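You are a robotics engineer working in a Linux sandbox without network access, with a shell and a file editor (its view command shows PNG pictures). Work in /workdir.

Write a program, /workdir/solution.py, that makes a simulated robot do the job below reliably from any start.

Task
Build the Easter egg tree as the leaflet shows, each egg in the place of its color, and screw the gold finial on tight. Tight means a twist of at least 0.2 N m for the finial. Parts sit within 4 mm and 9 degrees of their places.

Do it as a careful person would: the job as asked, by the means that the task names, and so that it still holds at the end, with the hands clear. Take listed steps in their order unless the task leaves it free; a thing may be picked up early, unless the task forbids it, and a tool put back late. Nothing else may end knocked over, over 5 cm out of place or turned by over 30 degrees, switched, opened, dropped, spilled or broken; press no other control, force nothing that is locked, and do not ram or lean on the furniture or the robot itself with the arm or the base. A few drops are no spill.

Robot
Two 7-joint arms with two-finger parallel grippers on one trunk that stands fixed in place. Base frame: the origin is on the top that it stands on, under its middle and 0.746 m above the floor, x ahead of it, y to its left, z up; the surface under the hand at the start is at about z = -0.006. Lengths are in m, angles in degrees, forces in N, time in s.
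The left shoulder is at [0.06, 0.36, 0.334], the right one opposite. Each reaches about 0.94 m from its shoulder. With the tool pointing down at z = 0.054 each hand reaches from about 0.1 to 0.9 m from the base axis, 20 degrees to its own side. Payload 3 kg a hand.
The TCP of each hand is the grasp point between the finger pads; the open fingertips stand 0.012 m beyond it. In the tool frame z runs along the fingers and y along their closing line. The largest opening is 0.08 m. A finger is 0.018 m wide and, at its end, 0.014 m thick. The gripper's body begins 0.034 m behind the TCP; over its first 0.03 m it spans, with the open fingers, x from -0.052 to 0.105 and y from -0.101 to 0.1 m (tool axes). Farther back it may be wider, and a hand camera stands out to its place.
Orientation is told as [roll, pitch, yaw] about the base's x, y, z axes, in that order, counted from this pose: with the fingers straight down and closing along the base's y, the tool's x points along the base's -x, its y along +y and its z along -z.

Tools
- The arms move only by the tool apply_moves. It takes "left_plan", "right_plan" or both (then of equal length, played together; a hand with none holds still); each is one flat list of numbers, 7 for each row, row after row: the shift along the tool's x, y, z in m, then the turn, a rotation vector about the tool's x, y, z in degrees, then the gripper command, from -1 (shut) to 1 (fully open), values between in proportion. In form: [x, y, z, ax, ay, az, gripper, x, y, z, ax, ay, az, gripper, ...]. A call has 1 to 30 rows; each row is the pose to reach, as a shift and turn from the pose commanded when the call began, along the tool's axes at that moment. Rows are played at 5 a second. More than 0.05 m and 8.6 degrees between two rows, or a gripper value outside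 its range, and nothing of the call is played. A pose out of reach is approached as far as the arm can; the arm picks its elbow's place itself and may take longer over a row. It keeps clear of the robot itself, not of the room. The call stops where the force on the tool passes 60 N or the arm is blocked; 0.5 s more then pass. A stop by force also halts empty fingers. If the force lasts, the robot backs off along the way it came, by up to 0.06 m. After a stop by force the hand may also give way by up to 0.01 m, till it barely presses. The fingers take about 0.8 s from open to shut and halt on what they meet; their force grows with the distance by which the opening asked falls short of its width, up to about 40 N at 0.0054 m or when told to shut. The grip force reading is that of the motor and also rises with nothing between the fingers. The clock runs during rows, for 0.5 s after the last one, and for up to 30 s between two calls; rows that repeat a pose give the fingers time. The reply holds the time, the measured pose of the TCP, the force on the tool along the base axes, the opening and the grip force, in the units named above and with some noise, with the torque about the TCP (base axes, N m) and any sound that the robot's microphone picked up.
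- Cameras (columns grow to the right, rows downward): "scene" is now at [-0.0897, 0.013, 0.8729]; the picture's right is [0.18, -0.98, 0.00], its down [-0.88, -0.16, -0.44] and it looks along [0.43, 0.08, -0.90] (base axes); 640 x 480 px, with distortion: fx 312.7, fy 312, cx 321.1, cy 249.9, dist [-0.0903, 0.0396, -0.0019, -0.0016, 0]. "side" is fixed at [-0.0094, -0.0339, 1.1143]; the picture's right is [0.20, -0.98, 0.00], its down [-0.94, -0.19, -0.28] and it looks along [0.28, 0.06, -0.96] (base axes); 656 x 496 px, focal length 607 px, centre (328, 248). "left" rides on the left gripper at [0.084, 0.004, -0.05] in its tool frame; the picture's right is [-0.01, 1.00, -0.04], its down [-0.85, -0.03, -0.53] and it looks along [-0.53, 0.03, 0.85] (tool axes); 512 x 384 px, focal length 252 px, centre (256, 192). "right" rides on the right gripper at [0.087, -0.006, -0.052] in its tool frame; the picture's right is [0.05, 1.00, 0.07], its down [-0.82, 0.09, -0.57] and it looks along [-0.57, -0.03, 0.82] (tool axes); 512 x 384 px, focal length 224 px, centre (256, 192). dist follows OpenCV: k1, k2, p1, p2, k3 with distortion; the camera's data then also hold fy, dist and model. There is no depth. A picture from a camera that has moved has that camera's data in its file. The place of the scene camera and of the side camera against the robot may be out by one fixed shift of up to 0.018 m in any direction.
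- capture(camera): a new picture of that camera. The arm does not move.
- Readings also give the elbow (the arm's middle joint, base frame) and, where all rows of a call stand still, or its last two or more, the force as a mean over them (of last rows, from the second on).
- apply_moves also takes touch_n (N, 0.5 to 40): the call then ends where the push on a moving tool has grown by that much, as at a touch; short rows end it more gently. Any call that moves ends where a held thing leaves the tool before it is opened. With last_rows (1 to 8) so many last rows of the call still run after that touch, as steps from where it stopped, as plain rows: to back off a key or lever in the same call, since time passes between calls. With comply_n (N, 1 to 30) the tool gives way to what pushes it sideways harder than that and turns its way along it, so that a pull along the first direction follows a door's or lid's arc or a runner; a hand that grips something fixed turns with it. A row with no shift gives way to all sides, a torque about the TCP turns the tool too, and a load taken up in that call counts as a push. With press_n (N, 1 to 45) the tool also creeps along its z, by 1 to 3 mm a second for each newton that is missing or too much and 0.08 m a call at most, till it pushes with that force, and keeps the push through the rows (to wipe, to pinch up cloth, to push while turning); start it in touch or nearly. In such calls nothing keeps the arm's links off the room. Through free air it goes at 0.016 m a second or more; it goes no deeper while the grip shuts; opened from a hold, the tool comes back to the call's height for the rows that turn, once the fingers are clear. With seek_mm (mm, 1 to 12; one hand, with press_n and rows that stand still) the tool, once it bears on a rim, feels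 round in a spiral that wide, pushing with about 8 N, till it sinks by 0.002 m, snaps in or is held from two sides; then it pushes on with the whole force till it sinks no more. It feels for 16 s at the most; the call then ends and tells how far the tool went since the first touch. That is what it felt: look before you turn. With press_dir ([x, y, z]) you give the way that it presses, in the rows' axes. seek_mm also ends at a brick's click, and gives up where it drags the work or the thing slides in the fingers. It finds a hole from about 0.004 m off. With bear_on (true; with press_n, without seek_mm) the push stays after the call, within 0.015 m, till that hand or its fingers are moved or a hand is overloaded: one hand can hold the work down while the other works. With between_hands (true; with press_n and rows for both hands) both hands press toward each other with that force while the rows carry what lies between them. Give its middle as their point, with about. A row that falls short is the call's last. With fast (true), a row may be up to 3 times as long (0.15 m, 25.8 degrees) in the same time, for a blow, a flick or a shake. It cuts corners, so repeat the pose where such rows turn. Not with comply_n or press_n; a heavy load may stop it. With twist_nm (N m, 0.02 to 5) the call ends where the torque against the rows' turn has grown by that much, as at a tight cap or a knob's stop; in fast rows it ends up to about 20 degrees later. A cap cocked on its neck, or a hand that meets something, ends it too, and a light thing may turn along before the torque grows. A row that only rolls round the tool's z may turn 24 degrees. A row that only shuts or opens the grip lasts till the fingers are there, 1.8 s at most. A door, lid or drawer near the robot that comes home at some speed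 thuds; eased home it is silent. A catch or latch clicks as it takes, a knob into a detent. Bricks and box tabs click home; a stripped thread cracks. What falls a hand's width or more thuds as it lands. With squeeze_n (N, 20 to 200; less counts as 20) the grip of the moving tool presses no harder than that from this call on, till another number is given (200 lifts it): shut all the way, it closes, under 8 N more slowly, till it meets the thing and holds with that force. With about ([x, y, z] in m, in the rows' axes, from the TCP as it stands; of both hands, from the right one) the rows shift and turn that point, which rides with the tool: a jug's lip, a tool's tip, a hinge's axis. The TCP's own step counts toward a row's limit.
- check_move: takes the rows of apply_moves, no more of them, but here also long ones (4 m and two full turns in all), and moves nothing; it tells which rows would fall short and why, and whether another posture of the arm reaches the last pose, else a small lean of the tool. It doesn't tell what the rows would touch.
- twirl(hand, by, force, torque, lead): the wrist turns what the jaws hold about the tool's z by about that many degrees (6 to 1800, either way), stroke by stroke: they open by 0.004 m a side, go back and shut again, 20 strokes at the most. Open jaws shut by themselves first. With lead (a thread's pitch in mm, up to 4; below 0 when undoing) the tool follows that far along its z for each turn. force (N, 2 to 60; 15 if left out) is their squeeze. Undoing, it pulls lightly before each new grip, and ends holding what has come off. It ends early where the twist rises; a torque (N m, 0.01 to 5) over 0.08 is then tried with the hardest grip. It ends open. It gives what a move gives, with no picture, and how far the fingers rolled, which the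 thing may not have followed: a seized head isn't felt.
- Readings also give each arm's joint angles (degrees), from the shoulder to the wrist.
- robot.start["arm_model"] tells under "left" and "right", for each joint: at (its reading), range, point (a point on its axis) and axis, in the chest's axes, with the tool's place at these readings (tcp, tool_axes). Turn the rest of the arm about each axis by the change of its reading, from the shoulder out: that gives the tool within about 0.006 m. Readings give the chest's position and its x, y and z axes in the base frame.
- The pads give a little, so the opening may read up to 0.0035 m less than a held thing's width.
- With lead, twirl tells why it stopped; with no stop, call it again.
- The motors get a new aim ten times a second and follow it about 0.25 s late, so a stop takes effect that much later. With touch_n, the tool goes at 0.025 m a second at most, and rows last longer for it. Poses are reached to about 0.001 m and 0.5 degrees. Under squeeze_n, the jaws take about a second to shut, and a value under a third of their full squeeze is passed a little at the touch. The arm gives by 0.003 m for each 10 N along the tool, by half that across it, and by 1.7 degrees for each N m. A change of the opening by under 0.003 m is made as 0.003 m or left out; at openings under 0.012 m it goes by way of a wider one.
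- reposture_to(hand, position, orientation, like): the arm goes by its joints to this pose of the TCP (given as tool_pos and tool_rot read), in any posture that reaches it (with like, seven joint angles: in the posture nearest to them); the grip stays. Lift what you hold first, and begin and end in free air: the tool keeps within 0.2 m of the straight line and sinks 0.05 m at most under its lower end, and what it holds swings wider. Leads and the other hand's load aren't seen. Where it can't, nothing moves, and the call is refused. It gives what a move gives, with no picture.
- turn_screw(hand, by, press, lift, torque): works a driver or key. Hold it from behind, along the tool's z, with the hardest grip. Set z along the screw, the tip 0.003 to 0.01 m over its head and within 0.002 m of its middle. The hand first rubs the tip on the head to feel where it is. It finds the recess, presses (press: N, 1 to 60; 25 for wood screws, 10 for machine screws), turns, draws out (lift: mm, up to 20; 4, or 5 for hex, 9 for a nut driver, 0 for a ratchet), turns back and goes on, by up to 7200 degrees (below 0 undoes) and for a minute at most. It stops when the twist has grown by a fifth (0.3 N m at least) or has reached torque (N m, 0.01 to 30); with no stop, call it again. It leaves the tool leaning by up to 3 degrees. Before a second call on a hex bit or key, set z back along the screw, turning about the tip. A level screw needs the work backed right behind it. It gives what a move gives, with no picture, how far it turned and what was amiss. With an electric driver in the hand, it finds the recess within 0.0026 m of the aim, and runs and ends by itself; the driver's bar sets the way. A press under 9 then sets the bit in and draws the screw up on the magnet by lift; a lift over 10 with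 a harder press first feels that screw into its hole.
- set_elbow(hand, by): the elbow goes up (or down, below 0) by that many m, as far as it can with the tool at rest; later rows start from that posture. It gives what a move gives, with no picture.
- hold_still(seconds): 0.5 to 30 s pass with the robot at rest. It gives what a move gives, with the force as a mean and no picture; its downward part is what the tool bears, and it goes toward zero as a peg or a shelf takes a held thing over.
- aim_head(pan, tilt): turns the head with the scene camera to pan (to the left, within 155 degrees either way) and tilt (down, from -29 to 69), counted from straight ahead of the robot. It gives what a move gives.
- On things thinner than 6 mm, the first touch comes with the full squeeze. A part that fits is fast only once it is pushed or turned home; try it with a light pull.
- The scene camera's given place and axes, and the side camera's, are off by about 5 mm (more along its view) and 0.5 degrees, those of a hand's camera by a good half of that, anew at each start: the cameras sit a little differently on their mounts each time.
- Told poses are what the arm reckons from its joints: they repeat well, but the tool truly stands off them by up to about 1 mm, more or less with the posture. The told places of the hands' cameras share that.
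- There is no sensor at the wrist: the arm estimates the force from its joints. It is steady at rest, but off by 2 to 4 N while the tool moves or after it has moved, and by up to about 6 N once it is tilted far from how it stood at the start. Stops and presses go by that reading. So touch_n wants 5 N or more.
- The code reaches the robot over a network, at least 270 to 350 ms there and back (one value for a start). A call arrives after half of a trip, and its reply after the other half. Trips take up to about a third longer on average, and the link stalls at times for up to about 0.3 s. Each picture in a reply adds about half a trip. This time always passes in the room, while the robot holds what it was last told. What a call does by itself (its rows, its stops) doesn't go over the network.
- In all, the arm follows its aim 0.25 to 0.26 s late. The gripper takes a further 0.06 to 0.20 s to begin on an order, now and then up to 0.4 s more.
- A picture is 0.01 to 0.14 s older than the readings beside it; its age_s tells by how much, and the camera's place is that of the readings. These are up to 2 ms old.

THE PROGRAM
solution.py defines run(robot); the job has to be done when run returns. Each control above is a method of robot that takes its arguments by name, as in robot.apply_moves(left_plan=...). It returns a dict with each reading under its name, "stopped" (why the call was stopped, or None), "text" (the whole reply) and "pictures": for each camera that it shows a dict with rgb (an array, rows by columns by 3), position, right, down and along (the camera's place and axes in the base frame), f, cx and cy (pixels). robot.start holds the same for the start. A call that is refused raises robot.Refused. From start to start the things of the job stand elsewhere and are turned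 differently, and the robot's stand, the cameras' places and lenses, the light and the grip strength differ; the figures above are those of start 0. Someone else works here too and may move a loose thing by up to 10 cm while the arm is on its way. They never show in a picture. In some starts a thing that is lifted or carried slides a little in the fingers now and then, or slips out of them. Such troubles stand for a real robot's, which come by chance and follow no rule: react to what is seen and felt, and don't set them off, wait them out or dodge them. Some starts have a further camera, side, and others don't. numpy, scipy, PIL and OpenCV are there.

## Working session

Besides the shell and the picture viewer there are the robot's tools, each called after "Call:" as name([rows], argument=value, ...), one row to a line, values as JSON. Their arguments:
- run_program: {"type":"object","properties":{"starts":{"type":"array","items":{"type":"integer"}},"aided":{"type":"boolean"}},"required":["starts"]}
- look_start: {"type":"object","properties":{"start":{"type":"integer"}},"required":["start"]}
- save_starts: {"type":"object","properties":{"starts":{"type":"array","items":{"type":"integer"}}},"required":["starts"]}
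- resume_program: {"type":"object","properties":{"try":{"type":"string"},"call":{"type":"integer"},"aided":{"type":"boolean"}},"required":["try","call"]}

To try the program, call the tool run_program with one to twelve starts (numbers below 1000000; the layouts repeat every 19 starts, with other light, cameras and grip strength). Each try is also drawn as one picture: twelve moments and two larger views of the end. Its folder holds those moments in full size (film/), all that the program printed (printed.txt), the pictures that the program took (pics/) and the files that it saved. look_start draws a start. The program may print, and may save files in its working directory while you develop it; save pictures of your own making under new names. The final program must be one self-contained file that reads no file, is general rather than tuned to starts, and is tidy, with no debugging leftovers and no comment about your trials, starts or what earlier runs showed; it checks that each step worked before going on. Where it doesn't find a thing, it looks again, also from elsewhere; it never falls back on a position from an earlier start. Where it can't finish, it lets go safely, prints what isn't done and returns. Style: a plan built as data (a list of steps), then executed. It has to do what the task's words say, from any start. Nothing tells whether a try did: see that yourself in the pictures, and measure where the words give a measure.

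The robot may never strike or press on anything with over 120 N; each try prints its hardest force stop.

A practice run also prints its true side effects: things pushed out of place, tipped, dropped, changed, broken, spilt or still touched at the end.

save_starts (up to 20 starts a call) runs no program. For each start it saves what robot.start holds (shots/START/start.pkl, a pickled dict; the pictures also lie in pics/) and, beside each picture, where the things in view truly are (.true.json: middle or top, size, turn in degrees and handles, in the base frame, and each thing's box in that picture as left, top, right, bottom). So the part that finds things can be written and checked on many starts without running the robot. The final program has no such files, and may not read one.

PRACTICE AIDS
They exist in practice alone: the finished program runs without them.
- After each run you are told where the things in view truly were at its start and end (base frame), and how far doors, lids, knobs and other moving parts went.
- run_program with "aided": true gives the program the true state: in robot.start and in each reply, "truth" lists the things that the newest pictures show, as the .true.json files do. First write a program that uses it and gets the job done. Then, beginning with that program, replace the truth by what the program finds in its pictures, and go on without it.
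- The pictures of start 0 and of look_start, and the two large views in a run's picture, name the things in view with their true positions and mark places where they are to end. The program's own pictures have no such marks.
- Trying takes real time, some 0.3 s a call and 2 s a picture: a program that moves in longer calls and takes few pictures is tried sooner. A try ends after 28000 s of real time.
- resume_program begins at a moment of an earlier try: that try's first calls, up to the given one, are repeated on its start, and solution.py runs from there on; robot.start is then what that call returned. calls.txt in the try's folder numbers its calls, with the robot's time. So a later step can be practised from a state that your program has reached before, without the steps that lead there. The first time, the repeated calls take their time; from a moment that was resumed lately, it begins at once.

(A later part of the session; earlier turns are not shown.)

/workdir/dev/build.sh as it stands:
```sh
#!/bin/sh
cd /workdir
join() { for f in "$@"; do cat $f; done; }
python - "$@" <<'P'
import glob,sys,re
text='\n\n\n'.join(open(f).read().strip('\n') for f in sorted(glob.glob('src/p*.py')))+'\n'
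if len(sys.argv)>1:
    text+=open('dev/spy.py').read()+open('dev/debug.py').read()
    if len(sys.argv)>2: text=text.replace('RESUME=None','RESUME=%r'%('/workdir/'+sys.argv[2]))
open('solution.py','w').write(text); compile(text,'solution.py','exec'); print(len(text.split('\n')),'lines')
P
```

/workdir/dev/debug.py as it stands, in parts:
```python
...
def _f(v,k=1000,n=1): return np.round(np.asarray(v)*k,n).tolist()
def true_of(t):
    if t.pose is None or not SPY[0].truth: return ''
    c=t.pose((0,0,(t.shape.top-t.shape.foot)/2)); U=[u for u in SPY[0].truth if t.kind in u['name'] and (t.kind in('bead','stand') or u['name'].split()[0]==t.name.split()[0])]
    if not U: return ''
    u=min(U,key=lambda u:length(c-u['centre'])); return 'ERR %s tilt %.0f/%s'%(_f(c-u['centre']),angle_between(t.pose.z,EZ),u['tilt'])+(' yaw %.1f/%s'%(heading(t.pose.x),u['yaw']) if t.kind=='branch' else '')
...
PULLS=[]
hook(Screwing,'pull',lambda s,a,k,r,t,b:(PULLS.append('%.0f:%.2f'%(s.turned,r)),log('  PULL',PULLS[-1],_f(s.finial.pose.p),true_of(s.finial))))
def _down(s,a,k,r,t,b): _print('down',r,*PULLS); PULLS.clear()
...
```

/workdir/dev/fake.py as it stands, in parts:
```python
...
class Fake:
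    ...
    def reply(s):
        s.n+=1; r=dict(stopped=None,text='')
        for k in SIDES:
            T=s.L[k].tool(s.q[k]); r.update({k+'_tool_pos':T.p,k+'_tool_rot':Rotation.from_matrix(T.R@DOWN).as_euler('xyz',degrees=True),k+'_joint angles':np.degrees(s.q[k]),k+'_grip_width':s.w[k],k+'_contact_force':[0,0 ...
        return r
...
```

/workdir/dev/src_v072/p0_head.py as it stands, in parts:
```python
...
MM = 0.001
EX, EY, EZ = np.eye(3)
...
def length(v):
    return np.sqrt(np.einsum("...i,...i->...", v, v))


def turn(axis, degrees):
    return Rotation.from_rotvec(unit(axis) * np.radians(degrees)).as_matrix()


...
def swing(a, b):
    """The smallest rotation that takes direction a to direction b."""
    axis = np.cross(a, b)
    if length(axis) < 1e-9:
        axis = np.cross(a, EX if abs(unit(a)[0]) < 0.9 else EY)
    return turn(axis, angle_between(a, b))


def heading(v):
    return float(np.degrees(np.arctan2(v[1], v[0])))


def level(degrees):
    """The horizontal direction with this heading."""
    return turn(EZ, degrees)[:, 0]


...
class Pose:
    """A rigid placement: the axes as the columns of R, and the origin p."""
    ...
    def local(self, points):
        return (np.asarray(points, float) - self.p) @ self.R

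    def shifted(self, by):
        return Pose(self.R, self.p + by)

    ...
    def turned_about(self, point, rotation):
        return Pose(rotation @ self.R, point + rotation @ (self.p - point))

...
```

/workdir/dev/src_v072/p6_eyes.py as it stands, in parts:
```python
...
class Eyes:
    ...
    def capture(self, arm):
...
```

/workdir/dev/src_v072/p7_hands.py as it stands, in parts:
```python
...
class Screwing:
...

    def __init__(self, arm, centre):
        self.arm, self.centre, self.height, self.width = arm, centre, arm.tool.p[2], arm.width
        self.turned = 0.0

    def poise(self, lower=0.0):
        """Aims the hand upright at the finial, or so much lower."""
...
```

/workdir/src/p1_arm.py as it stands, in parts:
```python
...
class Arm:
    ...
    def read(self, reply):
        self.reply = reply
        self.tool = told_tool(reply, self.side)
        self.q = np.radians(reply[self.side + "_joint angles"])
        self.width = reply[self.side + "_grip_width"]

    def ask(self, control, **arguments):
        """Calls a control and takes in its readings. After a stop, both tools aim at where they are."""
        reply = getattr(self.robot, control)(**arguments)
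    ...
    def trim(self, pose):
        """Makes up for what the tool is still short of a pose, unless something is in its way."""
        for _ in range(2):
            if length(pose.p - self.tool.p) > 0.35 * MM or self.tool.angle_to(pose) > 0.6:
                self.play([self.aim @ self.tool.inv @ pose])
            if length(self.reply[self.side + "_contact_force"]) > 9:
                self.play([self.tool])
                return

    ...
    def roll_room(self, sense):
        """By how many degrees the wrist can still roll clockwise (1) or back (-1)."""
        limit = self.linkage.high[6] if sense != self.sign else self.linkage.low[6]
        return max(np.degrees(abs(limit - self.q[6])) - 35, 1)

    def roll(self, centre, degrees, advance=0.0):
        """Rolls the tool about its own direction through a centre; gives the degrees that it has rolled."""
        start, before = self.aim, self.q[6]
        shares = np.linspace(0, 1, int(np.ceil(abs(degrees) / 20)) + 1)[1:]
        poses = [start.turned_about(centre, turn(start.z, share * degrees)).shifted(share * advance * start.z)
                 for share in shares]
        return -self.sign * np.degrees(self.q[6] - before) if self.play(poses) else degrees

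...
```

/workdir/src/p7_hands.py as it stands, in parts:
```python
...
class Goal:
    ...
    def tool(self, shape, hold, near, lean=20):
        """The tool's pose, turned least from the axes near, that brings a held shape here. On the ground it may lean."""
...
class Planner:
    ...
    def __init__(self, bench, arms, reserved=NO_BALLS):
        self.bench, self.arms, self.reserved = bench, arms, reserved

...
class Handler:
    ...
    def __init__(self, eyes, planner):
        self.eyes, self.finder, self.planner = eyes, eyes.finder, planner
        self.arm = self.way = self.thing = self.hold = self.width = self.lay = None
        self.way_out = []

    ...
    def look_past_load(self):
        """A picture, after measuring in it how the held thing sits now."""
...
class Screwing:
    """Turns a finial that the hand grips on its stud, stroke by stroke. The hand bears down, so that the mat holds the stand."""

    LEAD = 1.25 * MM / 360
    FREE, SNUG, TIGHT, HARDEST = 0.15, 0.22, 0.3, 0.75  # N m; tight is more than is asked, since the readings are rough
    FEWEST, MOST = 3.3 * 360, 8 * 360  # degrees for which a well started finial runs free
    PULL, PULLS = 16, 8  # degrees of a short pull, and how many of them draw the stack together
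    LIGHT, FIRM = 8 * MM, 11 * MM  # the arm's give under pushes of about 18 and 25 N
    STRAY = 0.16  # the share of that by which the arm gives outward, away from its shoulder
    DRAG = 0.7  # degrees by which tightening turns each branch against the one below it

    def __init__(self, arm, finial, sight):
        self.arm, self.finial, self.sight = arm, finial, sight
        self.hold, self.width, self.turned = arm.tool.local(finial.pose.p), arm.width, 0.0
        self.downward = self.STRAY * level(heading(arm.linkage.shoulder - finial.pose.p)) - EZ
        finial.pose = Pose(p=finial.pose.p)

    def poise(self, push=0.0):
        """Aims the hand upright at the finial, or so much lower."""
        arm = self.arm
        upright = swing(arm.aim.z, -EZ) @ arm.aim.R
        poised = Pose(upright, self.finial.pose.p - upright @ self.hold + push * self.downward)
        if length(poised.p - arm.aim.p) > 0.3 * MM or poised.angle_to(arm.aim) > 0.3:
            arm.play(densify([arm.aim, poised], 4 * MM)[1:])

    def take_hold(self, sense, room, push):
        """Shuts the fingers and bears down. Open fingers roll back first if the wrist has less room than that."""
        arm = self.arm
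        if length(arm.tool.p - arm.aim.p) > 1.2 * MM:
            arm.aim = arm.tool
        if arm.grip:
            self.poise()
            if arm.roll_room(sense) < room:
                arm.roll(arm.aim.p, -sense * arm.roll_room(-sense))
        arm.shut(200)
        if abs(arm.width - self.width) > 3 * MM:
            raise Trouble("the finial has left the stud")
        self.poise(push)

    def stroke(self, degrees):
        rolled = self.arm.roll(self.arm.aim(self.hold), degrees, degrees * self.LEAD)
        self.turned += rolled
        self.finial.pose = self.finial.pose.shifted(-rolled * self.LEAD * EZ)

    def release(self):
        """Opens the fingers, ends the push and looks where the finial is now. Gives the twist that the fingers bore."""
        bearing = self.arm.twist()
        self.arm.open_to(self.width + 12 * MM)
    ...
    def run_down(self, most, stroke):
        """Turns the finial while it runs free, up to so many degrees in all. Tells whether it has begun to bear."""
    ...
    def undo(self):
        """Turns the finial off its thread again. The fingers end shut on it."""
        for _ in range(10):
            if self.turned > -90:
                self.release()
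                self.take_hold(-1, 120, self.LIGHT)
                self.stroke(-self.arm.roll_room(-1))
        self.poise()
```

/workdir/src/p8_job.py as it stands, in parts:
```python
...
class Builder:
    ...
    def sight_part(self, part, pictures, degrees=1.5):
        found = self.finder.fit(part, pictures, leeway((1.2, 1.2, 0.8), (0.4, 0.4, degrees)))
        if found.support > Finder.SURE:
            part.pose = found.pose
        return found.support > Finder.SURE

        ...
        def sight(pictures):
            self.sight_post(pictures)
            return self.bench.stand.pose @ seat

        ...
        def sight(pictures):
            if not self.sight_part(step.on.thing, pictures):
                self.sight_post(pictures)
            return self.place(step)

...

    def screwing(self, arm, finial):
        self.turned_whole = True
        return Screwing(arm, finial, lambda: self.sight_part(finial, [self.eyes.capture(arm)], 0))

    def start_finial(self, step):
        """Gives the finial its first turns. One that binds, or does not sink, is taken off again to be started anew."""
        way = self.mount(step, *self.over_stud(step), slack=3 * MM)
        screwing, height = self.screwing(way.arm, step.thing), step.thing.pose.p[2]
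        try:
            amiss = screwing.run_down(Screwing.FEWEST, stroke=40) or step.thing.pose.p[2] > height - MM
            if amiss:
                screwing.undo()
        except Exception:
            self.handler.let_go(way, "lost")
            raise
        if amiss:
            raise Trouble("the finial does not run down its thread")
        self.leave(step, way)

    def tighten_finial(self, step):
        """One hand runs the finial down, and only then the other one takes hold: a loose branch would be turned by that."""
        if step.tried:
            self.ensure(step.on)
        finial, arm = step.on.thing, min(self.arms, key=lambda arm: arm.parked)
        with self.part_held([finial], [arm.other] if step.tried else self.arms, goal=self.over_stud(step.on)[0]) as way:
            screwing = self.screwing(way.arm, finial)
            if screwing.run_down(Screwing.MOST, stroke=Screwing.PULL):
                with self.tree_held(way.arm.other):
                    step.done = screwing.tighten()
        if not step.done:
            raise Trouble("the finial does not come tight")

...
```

```bash
cd /workdir && cat > dev/e_tmp.py <<'E'
from dev.ed import sub
sub('''    STRAY = 0.16  # the share of that by which the arm gives outward, away from its shoulder
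''','''    STRAY = 0.3  # the share of that by which the arm gives outward, away from its shoulder
    YIELD = 0.005 * MM  # how far the hand follows a push from the side, for each newton and degree
''')
sub('''    def __init__(self, arm, finial, sight):
        self.arm, self.finial, self.sight = arm, finial, sight
        self.hold, self.width, self.turned = arm.tool.local(finial.pose.p), arm.width, 0.0
        self.downward = self.STRAY * level(heading(arm.linkage.shoulder - finial.pose.p)) - EZ
        finial.pose = Pose(p=finial.pose.p)
''','''    def __init__(self, arm, centre):
        self.arm, self.centre, self.hold, self.width = arm, centre, arm.tool.local(centre), arm.width
        self.downward = self.STRAY * level(heading(arm.linkage.shoulder - centre)) - EZ
        self.turned = 0.0
''')
sub('''        upright = swing(arm.aim.z, -EZ) @ arm.aim.R
        poised = Pose(upright, self.finial.pose.p - upright @ self.hold + push * self.downward)
''','''        upright, sunk = swing(arm.aim.z, -EZ) @ arm.aim.R, np.clip(self.turned * self.LEAD, 0, 7 * MM)
        poised = Pose(upright, self.centre - sunk * EZ - upright @ self.hold + push * self.downward)
''')
sub('''        rolled = self.arm.roll(self.arm.aim(self.hold), degrees, degrees * self.LEAD)
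        self.turned += rolled
        self.finial.pose = self.finial.pose.shifted(-rolled * self.LEAD * EZ)

    def release(self):
        """Opens the fingers, ends the push and looks where the finial is now. Gives the twist that the fingers bore."""
''','''        """Rolls the hand. It lets the stud lead it, so as not to drag the tree about, and learns from that where the stud is."""
        arm, flat = self.arm, EX + EY
        shift = abs(degrees) * self.YIELD * flat * arm.force - degrees * self.LEAD * EZ
        self.turned += arm.roll(arm.aim(self.hold), degrees, shift)
        self.centre = self.centre + abs(degrees) / 240 * flat * (arm.tool(self.hold) - self.centre)

    def release(self):
        """Opens the fingers and ends the push. Gives the twist that the fingers bore."""
''')
sub('''        self.poise()
        self.sight()
''','''        self.poise()
''')
sub('''    def screwing(self, arm, finial):
        self.turned_whole = True
        return Screwing(arm, finial, lambda: self.sight_part(finial, [self.eyes.capture(arm)], 0))

''','')
sub('''        screwing, height = self.screwing(way.arm, step.thing), step.thing.pose.p[2]
        try:
            amiss = screwing.run_down(Screwing.FEWEST, stroke=40) or step.thing.pose.p[2] > height - MM
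''','''        screwing, self.turned_whole = Screwing(way.arm, step.thing.pose.p), True
        try:
            binds = screwing.run_down(Screwing.FEWEST, Screwing.STROKE)
            self.handler.look_past_load()
            amiss = binds or step.thing.pose.p[2] > screwing.centre[2] - MM
''')
sub('''            screwing = self.screwing(way.arm, finial)
            if screwing.run_down(Screwing.MOST, stroke=Screwing.PULL):
''','''            screwing, self.turned_whole = Screwing(way.arm, finial.pose.p), True
            if screwing.run_down(Screwing.MOST, Screwing.PULL):
''')
sub('''    PULL, PULLS = 16, 8  # degrees of a short pull, and how many of them draw the stack together
''','''    STROKE, PULL, PULLS = 40, 16, 8  # degrees of a free stroke and of a short pull, and the pulls that draw the stack together
''')
sub('''                self.take_hold(-1, 120, self.LIGHT)
                self.stroke(-self.arm.roll_room(-1))
''','''                self.take_hold(-1, 120, self.LIGHT)
                for _ in range(int(self.arm.roll_room(-1) // self.STROKE)):
                    self.stroke(-self.STROKE)
''')
sub('''    def roll(self, centre, degrees, advance=0.0):
        """Rolls the tool about its own direction through a centre; gives the degrees that it has rolled."""''','''    def roll(self, centre, degrees, shift=0.0):
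        """Rolls the tool about its own direction through a centre, and shifts it; gives the degrees that it has rolled."""''')
sub('''        poses = [start.turned_about(centre, turn(start.z, share * degrees)).shifted(share * advance * start.z)
                 for share in shares]
''','''        poses = [start.turned_about(centre, turn(start.z, share * degrees)).shifted(share * shift) for share in shares]
''')
sub('''        self.width = reply[self.side + "_grip_width"]

    def ask''','''        self.width = reply[self.side + "_grip_width"]
        self.force = np.array(reply[self.side + "_contact_force"])

    def ask''')
sub('''length(self.reply[self.side + "_contact_force"]) > 9''','length(self.force) > 9')
sub("_f(s.finial.pose.p),true_of(s.finial)","_f(s.centre)")
E
python -m dev.e_tmp && dev/build.sh debug runs/081_start222/state_355.pkl && sed -n '/^class Screwing/,$p' src/p7_hands.py
```

```text
2668 lines
class Screwing:
    """Turns a finial that the hand grips on its stud, stroke by stroke. The hand bears down, so that the mat holds the stand."""

    LEAD = 1.25 * MM / 360
    FREE, SNUG, TIGHT, HARDEST = 0.15, 0.22, 0.3, 0.75  # N m; tight is more than is asked, since the readings are rough
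    FEWEST, MOST = 3.3 * 360, 8 * 360  # degrees for which a well started finial runs free
    STROKE, PULL, PULLS = 40, 16, 8  # degrees of a free stroke and of a short pull, and the pulls that draw the stack together
    LIGHT, FIRM = 8 * MM, 11 * MM  # the arm's give under pushes of about 18 and 25 N
    STRAY = 0.3  # the share of that by which the arm gives outward, away from its shoulder
    YIELD = 0.005 * MM  # how far the hand follows a push from the side, for each newton and degree
    DRAG = 0.7  # degrees by which tightening turns each branch against the one below it

    def __init__(self, arm, centre):
        self.arm, self.centre, self.hold, self.width = arm, centre, arm.tool.local(centre), arm.width
        self.downward = self.STRAY * level(heading(arm.linkage.shoulder - centre)) - EZ
        self.turned = 0.0

    def poise(self, push=0.0):
        """Aims the hand upright at the finial, or so much lower."""
        arm = self.arm
        upright, sunk = swing(arm.aim.z, -EZ) @ arm.aim.R, np.clip(self.turned * self.LEAD, 0, 7 * MM)
        poised = Pose(upright, self.centre - sunk * EZ - upright @ self.hold + push * self.downward)
        if length(poised.p - arm.aim.p) > 0.3 * MM or poised.angle_to(arm.aim) > 0.3:
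            arm.play(densify([arm.aim, poised], 4 * MM)[1:])

    def take_hold(self, sense, room, push):
        """Shuts the fingers and bears down. Open fingers roll back first if the wrist has less room than that."""
        arm = self.arm
        if length(arm.tool.p - arm.aim.p) > 1.2 * MM:
            arm.aim = arm.tool
        if arm.grip:
            self.poise()
            if arm.roll_room(sense) < room:
                arm.roll(arm.aim.p, -sense * arm.roll_room(-sense))
        arm.shut(200)
        if abs(arm.width - self.width) > 3 * MM:
            raise Trouble("the finial has left the stud")
        self.poise(push)

    def stroke(self, degrees):
        """Rolls the hand. It lets the stud lead it, so as not to drag the tree about, and learns from that where the stud is."""
        arm, flat = self.arm, EX + EY
        shift = abs(degrees) * self.YIELD * flat * arm.force - degrees * self.LEAD * EZ
        self.turned += arm.roll(arm.aim(self.hold), degrees, shift)
        self.centre = self.centre + abs(degrees) / 240 * flat * (arm.tool(self.hold) - self.centre)

    def release(self):
        """Opens the fingers and ends the push. Gives the twist that the fingers bore."""
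        bearing = self.arm.twist()
        self.arm.open_to(self.width + 12 * MM)
        idle, self.hold = self.arm.twist(), self.hold * EZ
        self.poise()
        return bearing - idle

    def pull(self, degrees, stroke, hardest, push):
        """Turns with one grip, by so many degrees at most, feeling the twist after each stroke. Gives the last twist."""
        self.take_hold(1, min(degrees, 120), push)
        idle = self.arm.twist()
        for _ in range(int(min(degrees, self.arm.roll_room(1)) // stroke)):
            if self.arm.twist() - idle < hardest:
                self.stroke(stroke)
        return self.release()

    def run_down(self, most, stroke):
        """Turns the finial while it runs free, up to so many degrees in all. Tells whether it has begun to bear."""
        for _ in range(40):
            if self.turned + stroke > most:
                break
            pulls = (most - self.turned, stroke), (self.PULL / 2, self.PULL / 4)
            if all(self.pull(*sizes, self.SNUG, self.FIRM) > self.FREE for sizes in pulls):
                return True
        return False

    def tighten(self):
        """Draws the stack together while the other hand holds the tree. Tells whether the finial has come tight."""
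        twists = [0.0]
        while len(twists) < 40:
            twists.append(self.pull(self.PULL, self.PULL / 4, self.HARDEST, self.LIGHT))
            twist = np.median(twists[-3:])
            drawn = np.sum(np.array(twists[-self.PULLS - 2:]) > self.FREE)
            firm = twist > self.TIGHT or min(twists[-6:]) > 0.8 * self.TIGHT
            if drawn >= self.PULLS and firm or drawn >= self.PULLS / 2 and twist > 0.9 * self.HARDEST:
                print(f"The finial takes {twist:.2f} N m.")
                return True
        return False

    def undo(self):
        """Turns the finial off its thread again. The fingers end shut on it."""
        for _ in range(10):
            if self.turned > -90:
                self.release()
                self.take_hold(-1, 120, self.LIGHT)
                for _ in range(int(self.arm.roll_room(-1) // self.STROKE)):
                    self.stroke(-self.STROKE)
        self.poise()
```

Call:
resume_program(try="081_start222", call=355, aided=true)

```text
start 222: the program ran to its end; ended at 1088 s after 333 calls; force stops 0; side effects: none; picture: runs/084_start222/film.png
truly, at the start (base frame, m): longest branch middle [0.347, 0.275, 0.027], turned 93.0 degrees; spacer bead middle [0.365, -0.072, 0.019], turned 14.0 degrees; pink peg egg middle [0.55, -0.352, 0.019], turned 111.0 degrees; blue peg egg middle [0.515, -0.015, 0.027], turned 139.0 degrees; long branch middle [0.462, 0.291, 0.027], turned 103.0 degrees; spacer bead middle [0.194, -0.093, 0.011], turned 27.0 degrees; yellow peg egg middle [0.36, -0.236, 0.027], turned 64.0 degrees; green peg egg middle [0.23, -0.155, 0.027], turned 152.0 degrees; short branch middle [0.279, 0.284, 0.027], turned 99.0 degrees; spacer bead middle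 [0.168, 0.162, 0.011], turned -103.0 degrees; blue peg egg middle [0.51, -0.293, 0.027], turned 104.0 degrees; pink peg egg middle [0.498, -0.362, 0.019], turned 100.0 degrees; shortest branch middle [0.404, 0.29, 0.027], turned 89.0 degrees; spacer bead middle [0.194, 0.227, 0.019], turned 3.0 degrees; green peg egg middle [0.383, -0.32, 0.027], turned 90.0 degrees; yellow peg egg middle [0.521, -0.143, 0.027], turned -5.0 degrees
truly, at the end (base frame, m): longest branch middle [0.387, 0.05, 0.061], turned 96.0 degrees; spacer bead middle [0.387, 0.051, 0.111], turned 179.0 degrees; pink peg egg middle [0.55, -0.352, 0.019], turned 111.0 degrees; blue peg egg middle [0.441, -0.147, 0.027], turned 124.0 degrees; long branch middle [0.386, 0.051, 0.098], turned 6.0 degrees; spacer bead middle [0.387, 0.051, 0.184], turned -141.0 degrees; yellow peg egg middle [0.36, -0.236, 0.027], turned 64.0 degrees; green peg egg middle [0.23, -0.155, 0.027], turned 152.0 degrees; short branch middle [0.387, 0.051, 0.134], turned -84.0 degrees; spacer bead middle [0.386, 0.051, 0.147], turned 111.0 degrees; blue peg egg middle [0.51, -0.293, 0.027], turned 104.0 degrees; pink peg egg middle [0.498, -0.362, 0.019], turned 100.0 degrees; shortest branch middle [0.387, 0.051, 0.17], turned -174.0 degrees; spacer bead middle [0.387, 0.051, 0.075], turned -71.0 degrees; green peg egg middle [0.383, -0.32, 0.027], turned 90.0 degrees; yellow peg egg middle [0.521, -0.143, 0.027], turned -5.0 degrees
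down False 0:0.01 240:-0.10 480:0.22 488:-0.01 688:0.33 696:-0.08 936:-0.08 1056:-0.03 1176:-0.04
meas look how the branc st -0.1 | -0.2 0.3 1.9 2.3 [0.0, 0.0]
down True 208:-0.02 304:0.04 432:0.08 672:0.07 704:0.37 708:0.42
The finial takes 0.48 N m.
tight 0.23 0.07 0.34 0.20 0.34 0.33 0.45 0.54 0.48 at 840
TRUE tree 0.9 longest -0.1 long -0.1 short -0.1 shortest -0.1
meas look how the branc st -0.4 | -0.1 -0.3 0.2 -0.5 [0.4, 0.6]
The tree is built and its finial is tight.
wall 940 robot 928 calls 688 rss 228
```

```bash
cd /workdir && python -m dev.lat 084_start222; grep -n -B22 -A42 -m1 "PULL" runs/084_start222/log.txt | cut -c1-150
```

```text
084_start222 ('start the finial on ', 'l', np.True_) 36 out,tan,z mean [ 0.1 -0.  22.5] sd [1.9 1.2 1. ] max lat 4.5
084_start222 ('start the finial on ', 'l', np.False_) 6 out,tan,z mean [ 1.3  1.3 20.2] sd [1.8 1.8 0.4] max lat 4.4
084_start222 ('screw the finial tig', 'l', np.True_) 50 out,tan,z mean [-0.2 -0.2 23. ] sd [1.7 1.8 0.9] max lat 4.6
084_start222 ('screw the finial tig', 'l', np.False_) 43 out,tan,z mean [ 0.5 -0.2 16.1] sd [1.4 1.3 1. ] max lat 5.5
73-404 683.0 apply l [0.319, -0.1488, 0.0968] [0.1, -0.1, -15.1] F [-1.0, -0.4, -0.7] -0.12 w 0.0284  
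74-405 686.9 repos l [0.3677, -0.0599, 0.2062] [1.4, 4.1, -127.3] F [-1.1, 1.5, 0.0] -0.26 w 0.0284 [54, 6, 1, 132, -6, 42, -68] 
75-406 689.3 repos l [0.3748, -0.0101, 0.2506] [-2.4, 3.0, 176.7] F [-1.3, -0.2, -0.7] -0.22 w 0.0284 [50, -4, 0, 137, -5, 47, -129] 
76-407 691.8 repos l [0.3685, 0.0384, 0.2821] [-0.2, 0.0, 120.2] F [-0.5, 0.1, -1.3] -0.07 w 0.0284 [61, -14, -14, 142, -5, 52, -190] 
77-408 capture left #6
78-    in hand True sup 0.75/0.80 d [0.0, 0.7, 0.2] [-0.1, -0.1, 0.0]  0.1s
79-409 693.7 apply l [0.4039, 0.0582, 0.2821] [0.0, 0.0, 120.1] F [-0.7, 0.4, -0.5] 0.09 w 0.0284  
80-410 capture left #7
81-    in hand True sup 0.80/0.83 d [0.3, 0.2, -0.3] [0.0, -0.0, -0.0]  0.1s
82-    fit bead sup 0.63 n 128 d [-1.4, -0.5, 0.1] 0.0
83-  seat [386.9, 49.2, 225.3] goal [386.3, 48.4, 220.7]
84-411 696.2 apply l [0.3875, 0.049, 0.2321] [-0.1, 0.0, 120.1] F [-0.5, 1.2, 0.0] 0.17 w 0.0284  
85-412 697.2 apply l [0.3865, 0.0489, 0.2322] [-0.1, 0.0, 120.1] F [0.4, 0.9, -0.2] 0.15 w 0.0284  
86-413 698.3 apply l [0.3865, 0.049, 0.2322] [0.0, 0.0, 120.1] F [0.4, 0.9, -0.3] 0.14 w 0.0284  
87-414 700.3 apply l [0.3874, 0.0489, 0.2262] [0.0, -0.1, 120.1] F [1.4, 0.7, 0.7] 0.02 w 0.0284  ['touch']
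88-415 701.9 apply l [0.3869, 0.0493, 0.2264] [-0.1, 0.2, 119.5] F [1.2, 0.1, 0.0] -0.04 w 0.0284  ['touch']
89-416 capture left #8
90-    in hand True sup 0.68/0.69 d [0.2, -0.0, -0.0] [-0.0, -0.0, -0.0]  0.1s
91-417 704.1 apply l [0.3871, 0.0492, 0.2263] [-0.1, 0.1, 119.5] F [1.3, 0.3, -0.2] -0.05 w 0.0284  
92-418 705.5 apply l [0.387, 0.0493, 0.2263] [-0.2, 0.2, 119.5] F [4.3, -1.4, 22.0] -0.16 w 0.0284  
93-419 707.2 apply l [0.3872, 0.0492, 0.2261] [-0.2, 0.2, 119.5] F [-0.9, 0.5, 0.1] -0.17 w 0.0403  
94-420 708.7 apply l [0.3864, 0.0495, 0.2269] [-0.4, -0.2, 119.6] F [-0.7, 1.1, -0.4] -0.03 w 0.0403  
95:  PULL 0:0.01 [386.3, 48.9, 221.9]
96-421 712.3 apply l [0.3863, 0.0493, 0.226] [0.5, -0.4, 38.2] F [-0.6, 0.5, -0.3] 0.04 w 0.0403  
97-422 713.8 apply l [0.3867, 0.0491, 0.226] [0.4, -0.3, 37.8] F [0.1, 0.2, -0.1] 0.05 w 0.0288  
98-423 715.2 apply l [0.3865, 0.0493, 0.226] [0.2, -0.4, 37.8] F [3.8, -1.8, 22.1] 0.21 w 0.0288  
99-424 716.5 apply l [0.3867, 0.0495, 0.2258] [0.2, -0.4, -2.2] F [0.1, -0.9, 20.8] -0.19 w 0.0288  
100-425 717.7 apply l [0.3869, 0.0497, 0.2256] [0.3, -0.3, -42.3] F [0.8, 0.3, 20.6] -0.02 w 0.0288  
101-426 718.9 apply l [0.3873, 0.0498, 0.2254] [0.3, -0.3, -82.3] F [0.2, 3.6, 19.9] -0.02 w 0.0288  
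102-427 720.2 apply l [0.3876, 0.0501, 0.2251] [0.5, -0.2, -122.4] F [4.4, 0.4, 20.5] -0.05 w 0.0288  
103-428 721.4 apply l [0.3881, 0.0496, 0.2249] [0.4, 0.1, -162.3] F [1.7, -2.4, 19.5] -0.12 w 0.0288  
104-429 722.7 apply l [0.388, 0.0488, 0.225] [0.3, 0.3, 157.9] F [0.0, -2.1, 20.4] -0.05 w 0.0288  
105-430 724.3 apply l [0.3879, 0.0489, 0.2249] [0.3, 0.3, 157.9] F [-0.9, 1.0, 0.3] 0.05 w 0.0409  
106-431 725.8 apply l [0.3875, 0.0497, 0.2257] [-0.2, 0.1, 157.9] F [-1.4, 1.0, -2.1] -0.17 w 0.0409  
107-  PULL 240:-0.10 [387.2, 49.3, 221.9]
108-432 729.2 apply l [0.3871, 0.0499, 0.2253] [0.1, -0.1, 38.8] F [-1.0, 0.5, 1.7] 0.02 w 0.0409  
109-433 730.4 apply l [0.3874, 0.0497, 0.2257] [0.1, -0.1, 38.4] F [-0.4, -0.8, 1.0] -0.02 w 0.0284  
110-434 731.9 apply l [0.3874, 0.0497, 0.2256] [0.0, -0.1, 38.4] F [-0.5, -0.4, 24.9] -0.04 w 0.0284  
111-435 733.1 apply l [0.3871, 0.0498, 0.2256] [0.0, -0.4, -1.2] F [3.7, -2.3, 22.0] 0.12 w 0.0284  
112-436 734.4 apply l [0.3874, 0.0493, 0.2253] [0.1, -0.4, -41.4] F [0.5, -0.2, 23.0] -0.09 w 0.0284  
113-437 735.6 apply l [0.3872, 0.0493, 0.2252] [0.2, -0.4, -81.1] F [2.7, -1.5, 22.2] -0.13 w 0.0284  
114-438 737.0 apply l [0.3872, 0.0492, 0.225] [0.2, -0.2, -121.4] F [-3.0, 1.6, 23.7] 0.01 w 0.0284  
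115-439 738.2 apply l [0.3871, 0.0493, 0.2249] [0.2, 0.0, -161.4] F [-2.3, 1.6, 24.3] 0.01 w 0.0284  
116-440 739.5 apply l [0.3871, 0.0495, 0.2247] [0.1, 0.2, 158.6] F [0.9, 2.3, 23.4] 0.03 w 0.0284  
117-441 741.1 apply l [0.3867, 0.0497, 0.2246] [0.1, 0.3, 158.6] F [-0.9, 1.4, -0.6] -0.19 w 0.0403  
118-442 742.5 apply l [0.3876, 0.0495, 0.2251] [-0.3, 0.1, 158.6] F [-0.2, 0.5, 0.0] 0.01 w 0.0403  
119-  PULL 480:0.22 [387.2, 49.3, 221.9]
120-443 744.0 apply l [0.3874, 0.0495, 0.2249] [-0.3, 0.1, 158.5] F [-0.5, 0.5, 0.1] -0.01 w 0.0284  
121-444 745.4 apply l [0.3874, 0.0496, 0.2249] [-0.3, 0.3, 158.5] F [0.7, 0.1, 22.3] -0.06 w 0.0284  
122-445 746.5 apply l [0.3874, 0.0495, 0.2248] [-0.2, 0.3, 154.5] F [0.0, -2.8, 22.5] -0.02 w 0.0284  
123-446 747.5 apply l [0.3874, 0.0495, 0.2248] [-0.2, 0.3, 150.5] F [-0.7, 1.1, 22.5] 0.06 w 0.0284  
124-447 749.4 apply l [0.3873, 0.0497, 0.2247] [-0.2, 0.2, 150.5] F [-0.1, 1.1, -0.3] 0.07 w 0.0403  
125-448 750.8 apply l [0.3872, 0.0496, 0.2248] [-0.2, 0.3, 150.5] F [-1.0, 0.6, -0.8] -0.02 w 0.0403  
126-  PULL 488:-0.01 [387.2, 49.3, 221.9]
127-449 754.3 apply l [0.387, 0.0494, 0.2247] [0.2, -0.2, 39.6] F [-1.6, 0.7, -0.1] -0.05 w 0.0403  
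128-450 755.5 apply l [0.3868, 0.0496, 0.2249] [0.1, -0.2, 39.1] F [-2.2, 1.6, 0.2] -0.05 w 0.0284  
129-451 757.0 apply l [0.3864, 0.0497, 0.2249] [0.0, -0.2, 39.1] F [-0.8, 0.5, 20.8] -0.07 w 0.0284  
130-452 758.2 apply l [0.3863, 0.0498, 0.2247] [0.0, -0.4, -0.6] F [-0.7, 0.7, 22.5] -0.01 w 0.0284  
131-453 759.5 apply l [0.3864, 0.05, 0.2245] [0.1, -0.5, -40.6] F [-1.6, 0.2, 22.9] 0.05 w 0.0284  
132-454 760.8 apply l [0.3865, 0.05, 0.2244] [0.2, -0.4, -80.8] F [0.1, -0.1, 22.1] -0.01 w 0.0284  
133-455 762.0 apply l [0.3867, 0.0503, 0.2241] [0.2, -0.3, -120.5] F [1.8, 1.3, 20.5] -0.07 w 0.0284  
134-456 763.2 apply l [0.3868, 0.0502, 0.2239] [0.2, -0.2, -160.7] F [1.7, -2.5, 20.7] 0.17 w 0.0284  
135-457 764.9 apply l [0.3867, 0.0502, 0.2238] [0.1, -0.2, -160.7] F [-1.0, 0.6, 0.4] -0.16 w 0.0403  
136-458 766.4 apply l [0.3866, 0.05, 0.2243] [-0.3, 0.0, -160.7] F [-0.7, 0.0, -0.6] -0.11 w 0.0403  
137-  PULL 688:0.33 [386.8, 49.8, 221.9]
```

```bash
cd /workdir && dev/build.sh && awk 'length>130{print FILENAME": "FNR": "length}' solution.py; grep -n -E "open\(|pickle|truth|debug|TODO|start ?[0-9]|import " solution.py; python -m pyflakes solution.py 2>&1 | head; sed -n 60,180p src/p6_eyes.py; sed -n 196,225p src/p7_hands.py
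```

```text
2537 lines
2:import functools
3:import heapq
4:import itertools
5:from contextlib import contextmanager
6:from dataclasses import dataclass, field
8:import cv2
9:import numpy as np
10:from scipy.interpolate import CubicSpline
11:from scipy.optimize import least_squares, linear_sum_assignment
12:from scipy.sparse.csgraph import dijkstra
13:from scipy.spatial.distance import cdist
14:from scipy.spatial.transform import Rotation
python3.13: No module named pyflakes

        for _ in range(3):
            best = cheapest(options, judge)
            if best is None:
                break
            arm, pose, q = best[1]
            try:
                arm.travel(q)
                return [self.capture(arm)]
            except Trouble as trouble:
                print("Looking from elsewhere:", trouble)
                options = [option for option in options if option[1] is not arm or option[2].angle_to(pose) > 25]
        return []

    def look_at(self, point, distance, slope=65, yaw=None, arms=None):
        """A picture of a point, about so far off and so steeply down, and along yaw if that is given."""
        options = []
        for arm in arms or self.arms:
            aside = 0.8 * max(0.0, -arm.sign * point[1] / 0.2) + 0.3 * arm.parked
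            for turned, steeper, farther in itertools.product(range(-180, 180, 20), (0, -15, 15, 30), (0, 0.06, 0.14)):
                cost = aside + abs(steeper) / 25 + farther * 12 + (abs(turned) / 400 if yaw is None else abs(turned) / 20)
                options.append((cost, arm, self.aiming(arm, point, distance + farther, (yaw or 0) + turned, slope + steeper)))
        return self.view_from(point, options)

    def find_mat(self):
        kit = Kit(0.96)
        for pan, tilt in (None, None), (0, 62), (15, 55), (-15, 55):
            if pan is not None:
                self.robot.aim_head(pan=pan, tilt=tilt)
            data = self.robot.capture(camera="scene")["pictures"]["scene"]
            mat, contrast = locate_mat(Picture(data, told_camera(data), "scene"), np.array(Kit.MAT[:2]) * kit.mm)
            if contrast > 0.05:
                self.bench = Bench(kit, mat)
                self.finder = Finder(self.bench, swollen(fixed_parts(self.arms), -0.01))
                for arm in self.arms:
                    arm.surroundings = self.bench.obstacles
                return
        raise Trouble("the mat is not in sight")

    def sheet_pictures(self, arm):
        sheet, pictures = self.bench.sheet, []
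        for at, distance, yaw, slope, roll in self.SHEET_VIEWS:
            point, facing = sheet((*at, 0)), heading(-sheet.z)
            options = [(4 * (1 - share) + steeper / 20 + farther * 15, arm,
                        self.aiming(arm, point, distance + farther, facing + share * yaw, slope + steeper, share * roll))
                       for share in (1, 0.8, 0.6) for steeper in (0, 8, 16) for farther in (0, 0.04, 0.08)]
            pictures += self.view_from(point, options)
        return pictures

    def sweep(self, arm, spots, distance=0.3):
        points = self.bench.mat([(x, arm.sign * y, 0) for x, y in spots])
        return [picture for point in points for picture in self.look_at(point, distance, 70, arms=[arm])]

    def round_tree(self, arm, height, distance, slope, yaws):
        point, ahead = self.bench.stand.pose(height * EZ), heading(self.bench.mat.x)
        return [picture for yaw in yaws for picture in self.look_at(point, distance, slope, ahead - arm.sign * yaw, [arm])]

    def survey(self):
        """Looks over the bench, learns how the hand cameras sit, and measures the kit. Gives the pictures."""
        self.find_mat()
        bench, pictures = self.bench, []
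        for distance in 0.3, 0.24:
            for arm in self.arms[::-1]:
                pictures += self.sweep(arm, self.SWEEP, distance) + self.sheet_pictures(arm)
                pictures += self.round_tree(arm, 0.16, 0.16, 45, (20, 70))
            corrections, doubts, bench.sheet = calibrate(pictures, bench.sheet, bench.SHEET)
            if max(doubts.values()) < 0.3 * MM:
                break
        else:
            raise Trouble("the hand cameras do not see enough of the leaflet")
        paper = lattice(bench.sheet, (-0.17, 0.02), (0.17, 0.28), 6 * MM)
        for arm in self.arms:
            own = [picture for picture in pictures if picture.name == arm.side]
            arm.mount, self.whites[arm.side] = arm.mount.nudged(corrections[arm.side]), paper_white(own, paper)
            for picture in own:
                picture.pose, picture.white = picture.pose.nudged(corrections[arm.side]), self.whites[arm.side]
        if not self.finder.measure_mat(pictures):
            pictures += [picture for arm in self.arms for picture in self.sweep(arm, self.SWEEP, 0.22)]
            if not self.finder.measure_mat(pictures):
                raise Trouble("the stand is not found on the mat")
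        return pictures

    def read_leaflet(self, pictures):
        for yaw in 0, 30, -30, None:
            layout = self.finder.read_leaflet(pictures)
            if layout:
                self.bench.surveyed = True
                return layout
            if yaw is not None:
                pictures = self.look_at(self.bench.sheet((0.1, 0.05, 0)), 0.2, 55, heading(-self.bench.sheet.z) + yaw)
        raise Trouble("the leaflet cannot be read")

    def further_looks(self):
        """Lists of new pictures: of where lost things were last seen or glimpsed, and of ever more of the bench."""
        sweeps = [lambda arm: self.sweep(arm, self.SWEEP, 0.25), lambda arm: self.sweep(arm, self.OUTSKIRTS),
                  lambda arm: self.round_tree(arm, 0.02, 0.28, 40, (0, 50, 100))]
        sweeps, visited = list(itertools.product(sweeps, sorted(self.arms, key=lambda arm: arm.parked))), []
        while True:
            hints = [np.r_[thing.pose.p[:2], self.bench.mat.p[2]] for thing in self.bench.having("lost") if thing.pose]
            hints = [hint for hint in hints if all(length(hint - other) > 0.02 for other in visited)]
            if hints and len(visited) < 8:
                visited.append(hints[0])
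                for yaws in (-40, 40), (-120, 120):
                    yield [picture for yaw in yaws for picture in self.look_at(hints[0], 0.26, 70, yaw)]
            elif sweeps:
                sweep, arm = sweeps.pop(0)
                yield sweep(arm)
            else:
                return

    def search(self):
        """Looks on till all lost things are found. What stays unseen is given up."""
        pictures = []
        if self.bench.having("lost"):
            for more in self.further_looks():
                pictures += more
                if pictures and self.finder.find_lost(pictures, (16, 28, 42)):
                    return
        for thing in self.bench.having("lost"):
            print(f"A {thing.name} is nowhere to be seen.")
            thing.state = "gone"
        points, chosen = points[np.argsort(cost)], []
        while len(points) and len(chosen) < count:
            chosen.append(points[0])
            points = points[length(points - points[0]) > 0.07]
        return chosen

    def has_room(self, thing, pose):
        balls = placed(pose, thing.shape.balls)
        around, under = (obstacles.gap(balls[:, :3]) - balls[:, 3]
                         for obstacles in (self.bench.obstacles([thing], ground=False), self.bench.ground()))
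        return around.min() > 3 * MM and under.min() > -3 * MM

    def to_set_aside(self, thing, goal, shunned):
        """A Way to take a thing and a Goal on free ground, from where it is easier to bring to the goal; or None."""
        def standing_up():
            for spot, yaw in itertools.product(spots, (90, 0, 45, 135) if thing.kind == "branch" else (0,)):
                standing = resting(thing.shape, spot, turn(EZ, yaw))
                if self.has_room(thing, standing.pose) and self.to_take(thing, goal, standing.pose):
                    if found := self.to_take(thing, standing):
                        yield *found, standing

        def as_it_lies():
            for spot, yaw in itertools.product(spots[:4], range(0, 360, 60)):
                lying = resting(thing.shape, spot, turn(EZ, yaw) @ thing.pose.R, rigid=True)
                later = self.to_take(thing, resting(thing.shape, spot, np.eye(3)), lying.pose)
                if later and later[0] < self.HARD and (found := self.to_take(thing, lying)):
                    yield found[0] + 2, found[1], lying

        spots = self.free_spots(thing, shunned=shunned)
        choices = list(itertools.islice(standing_up(), 1))
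```

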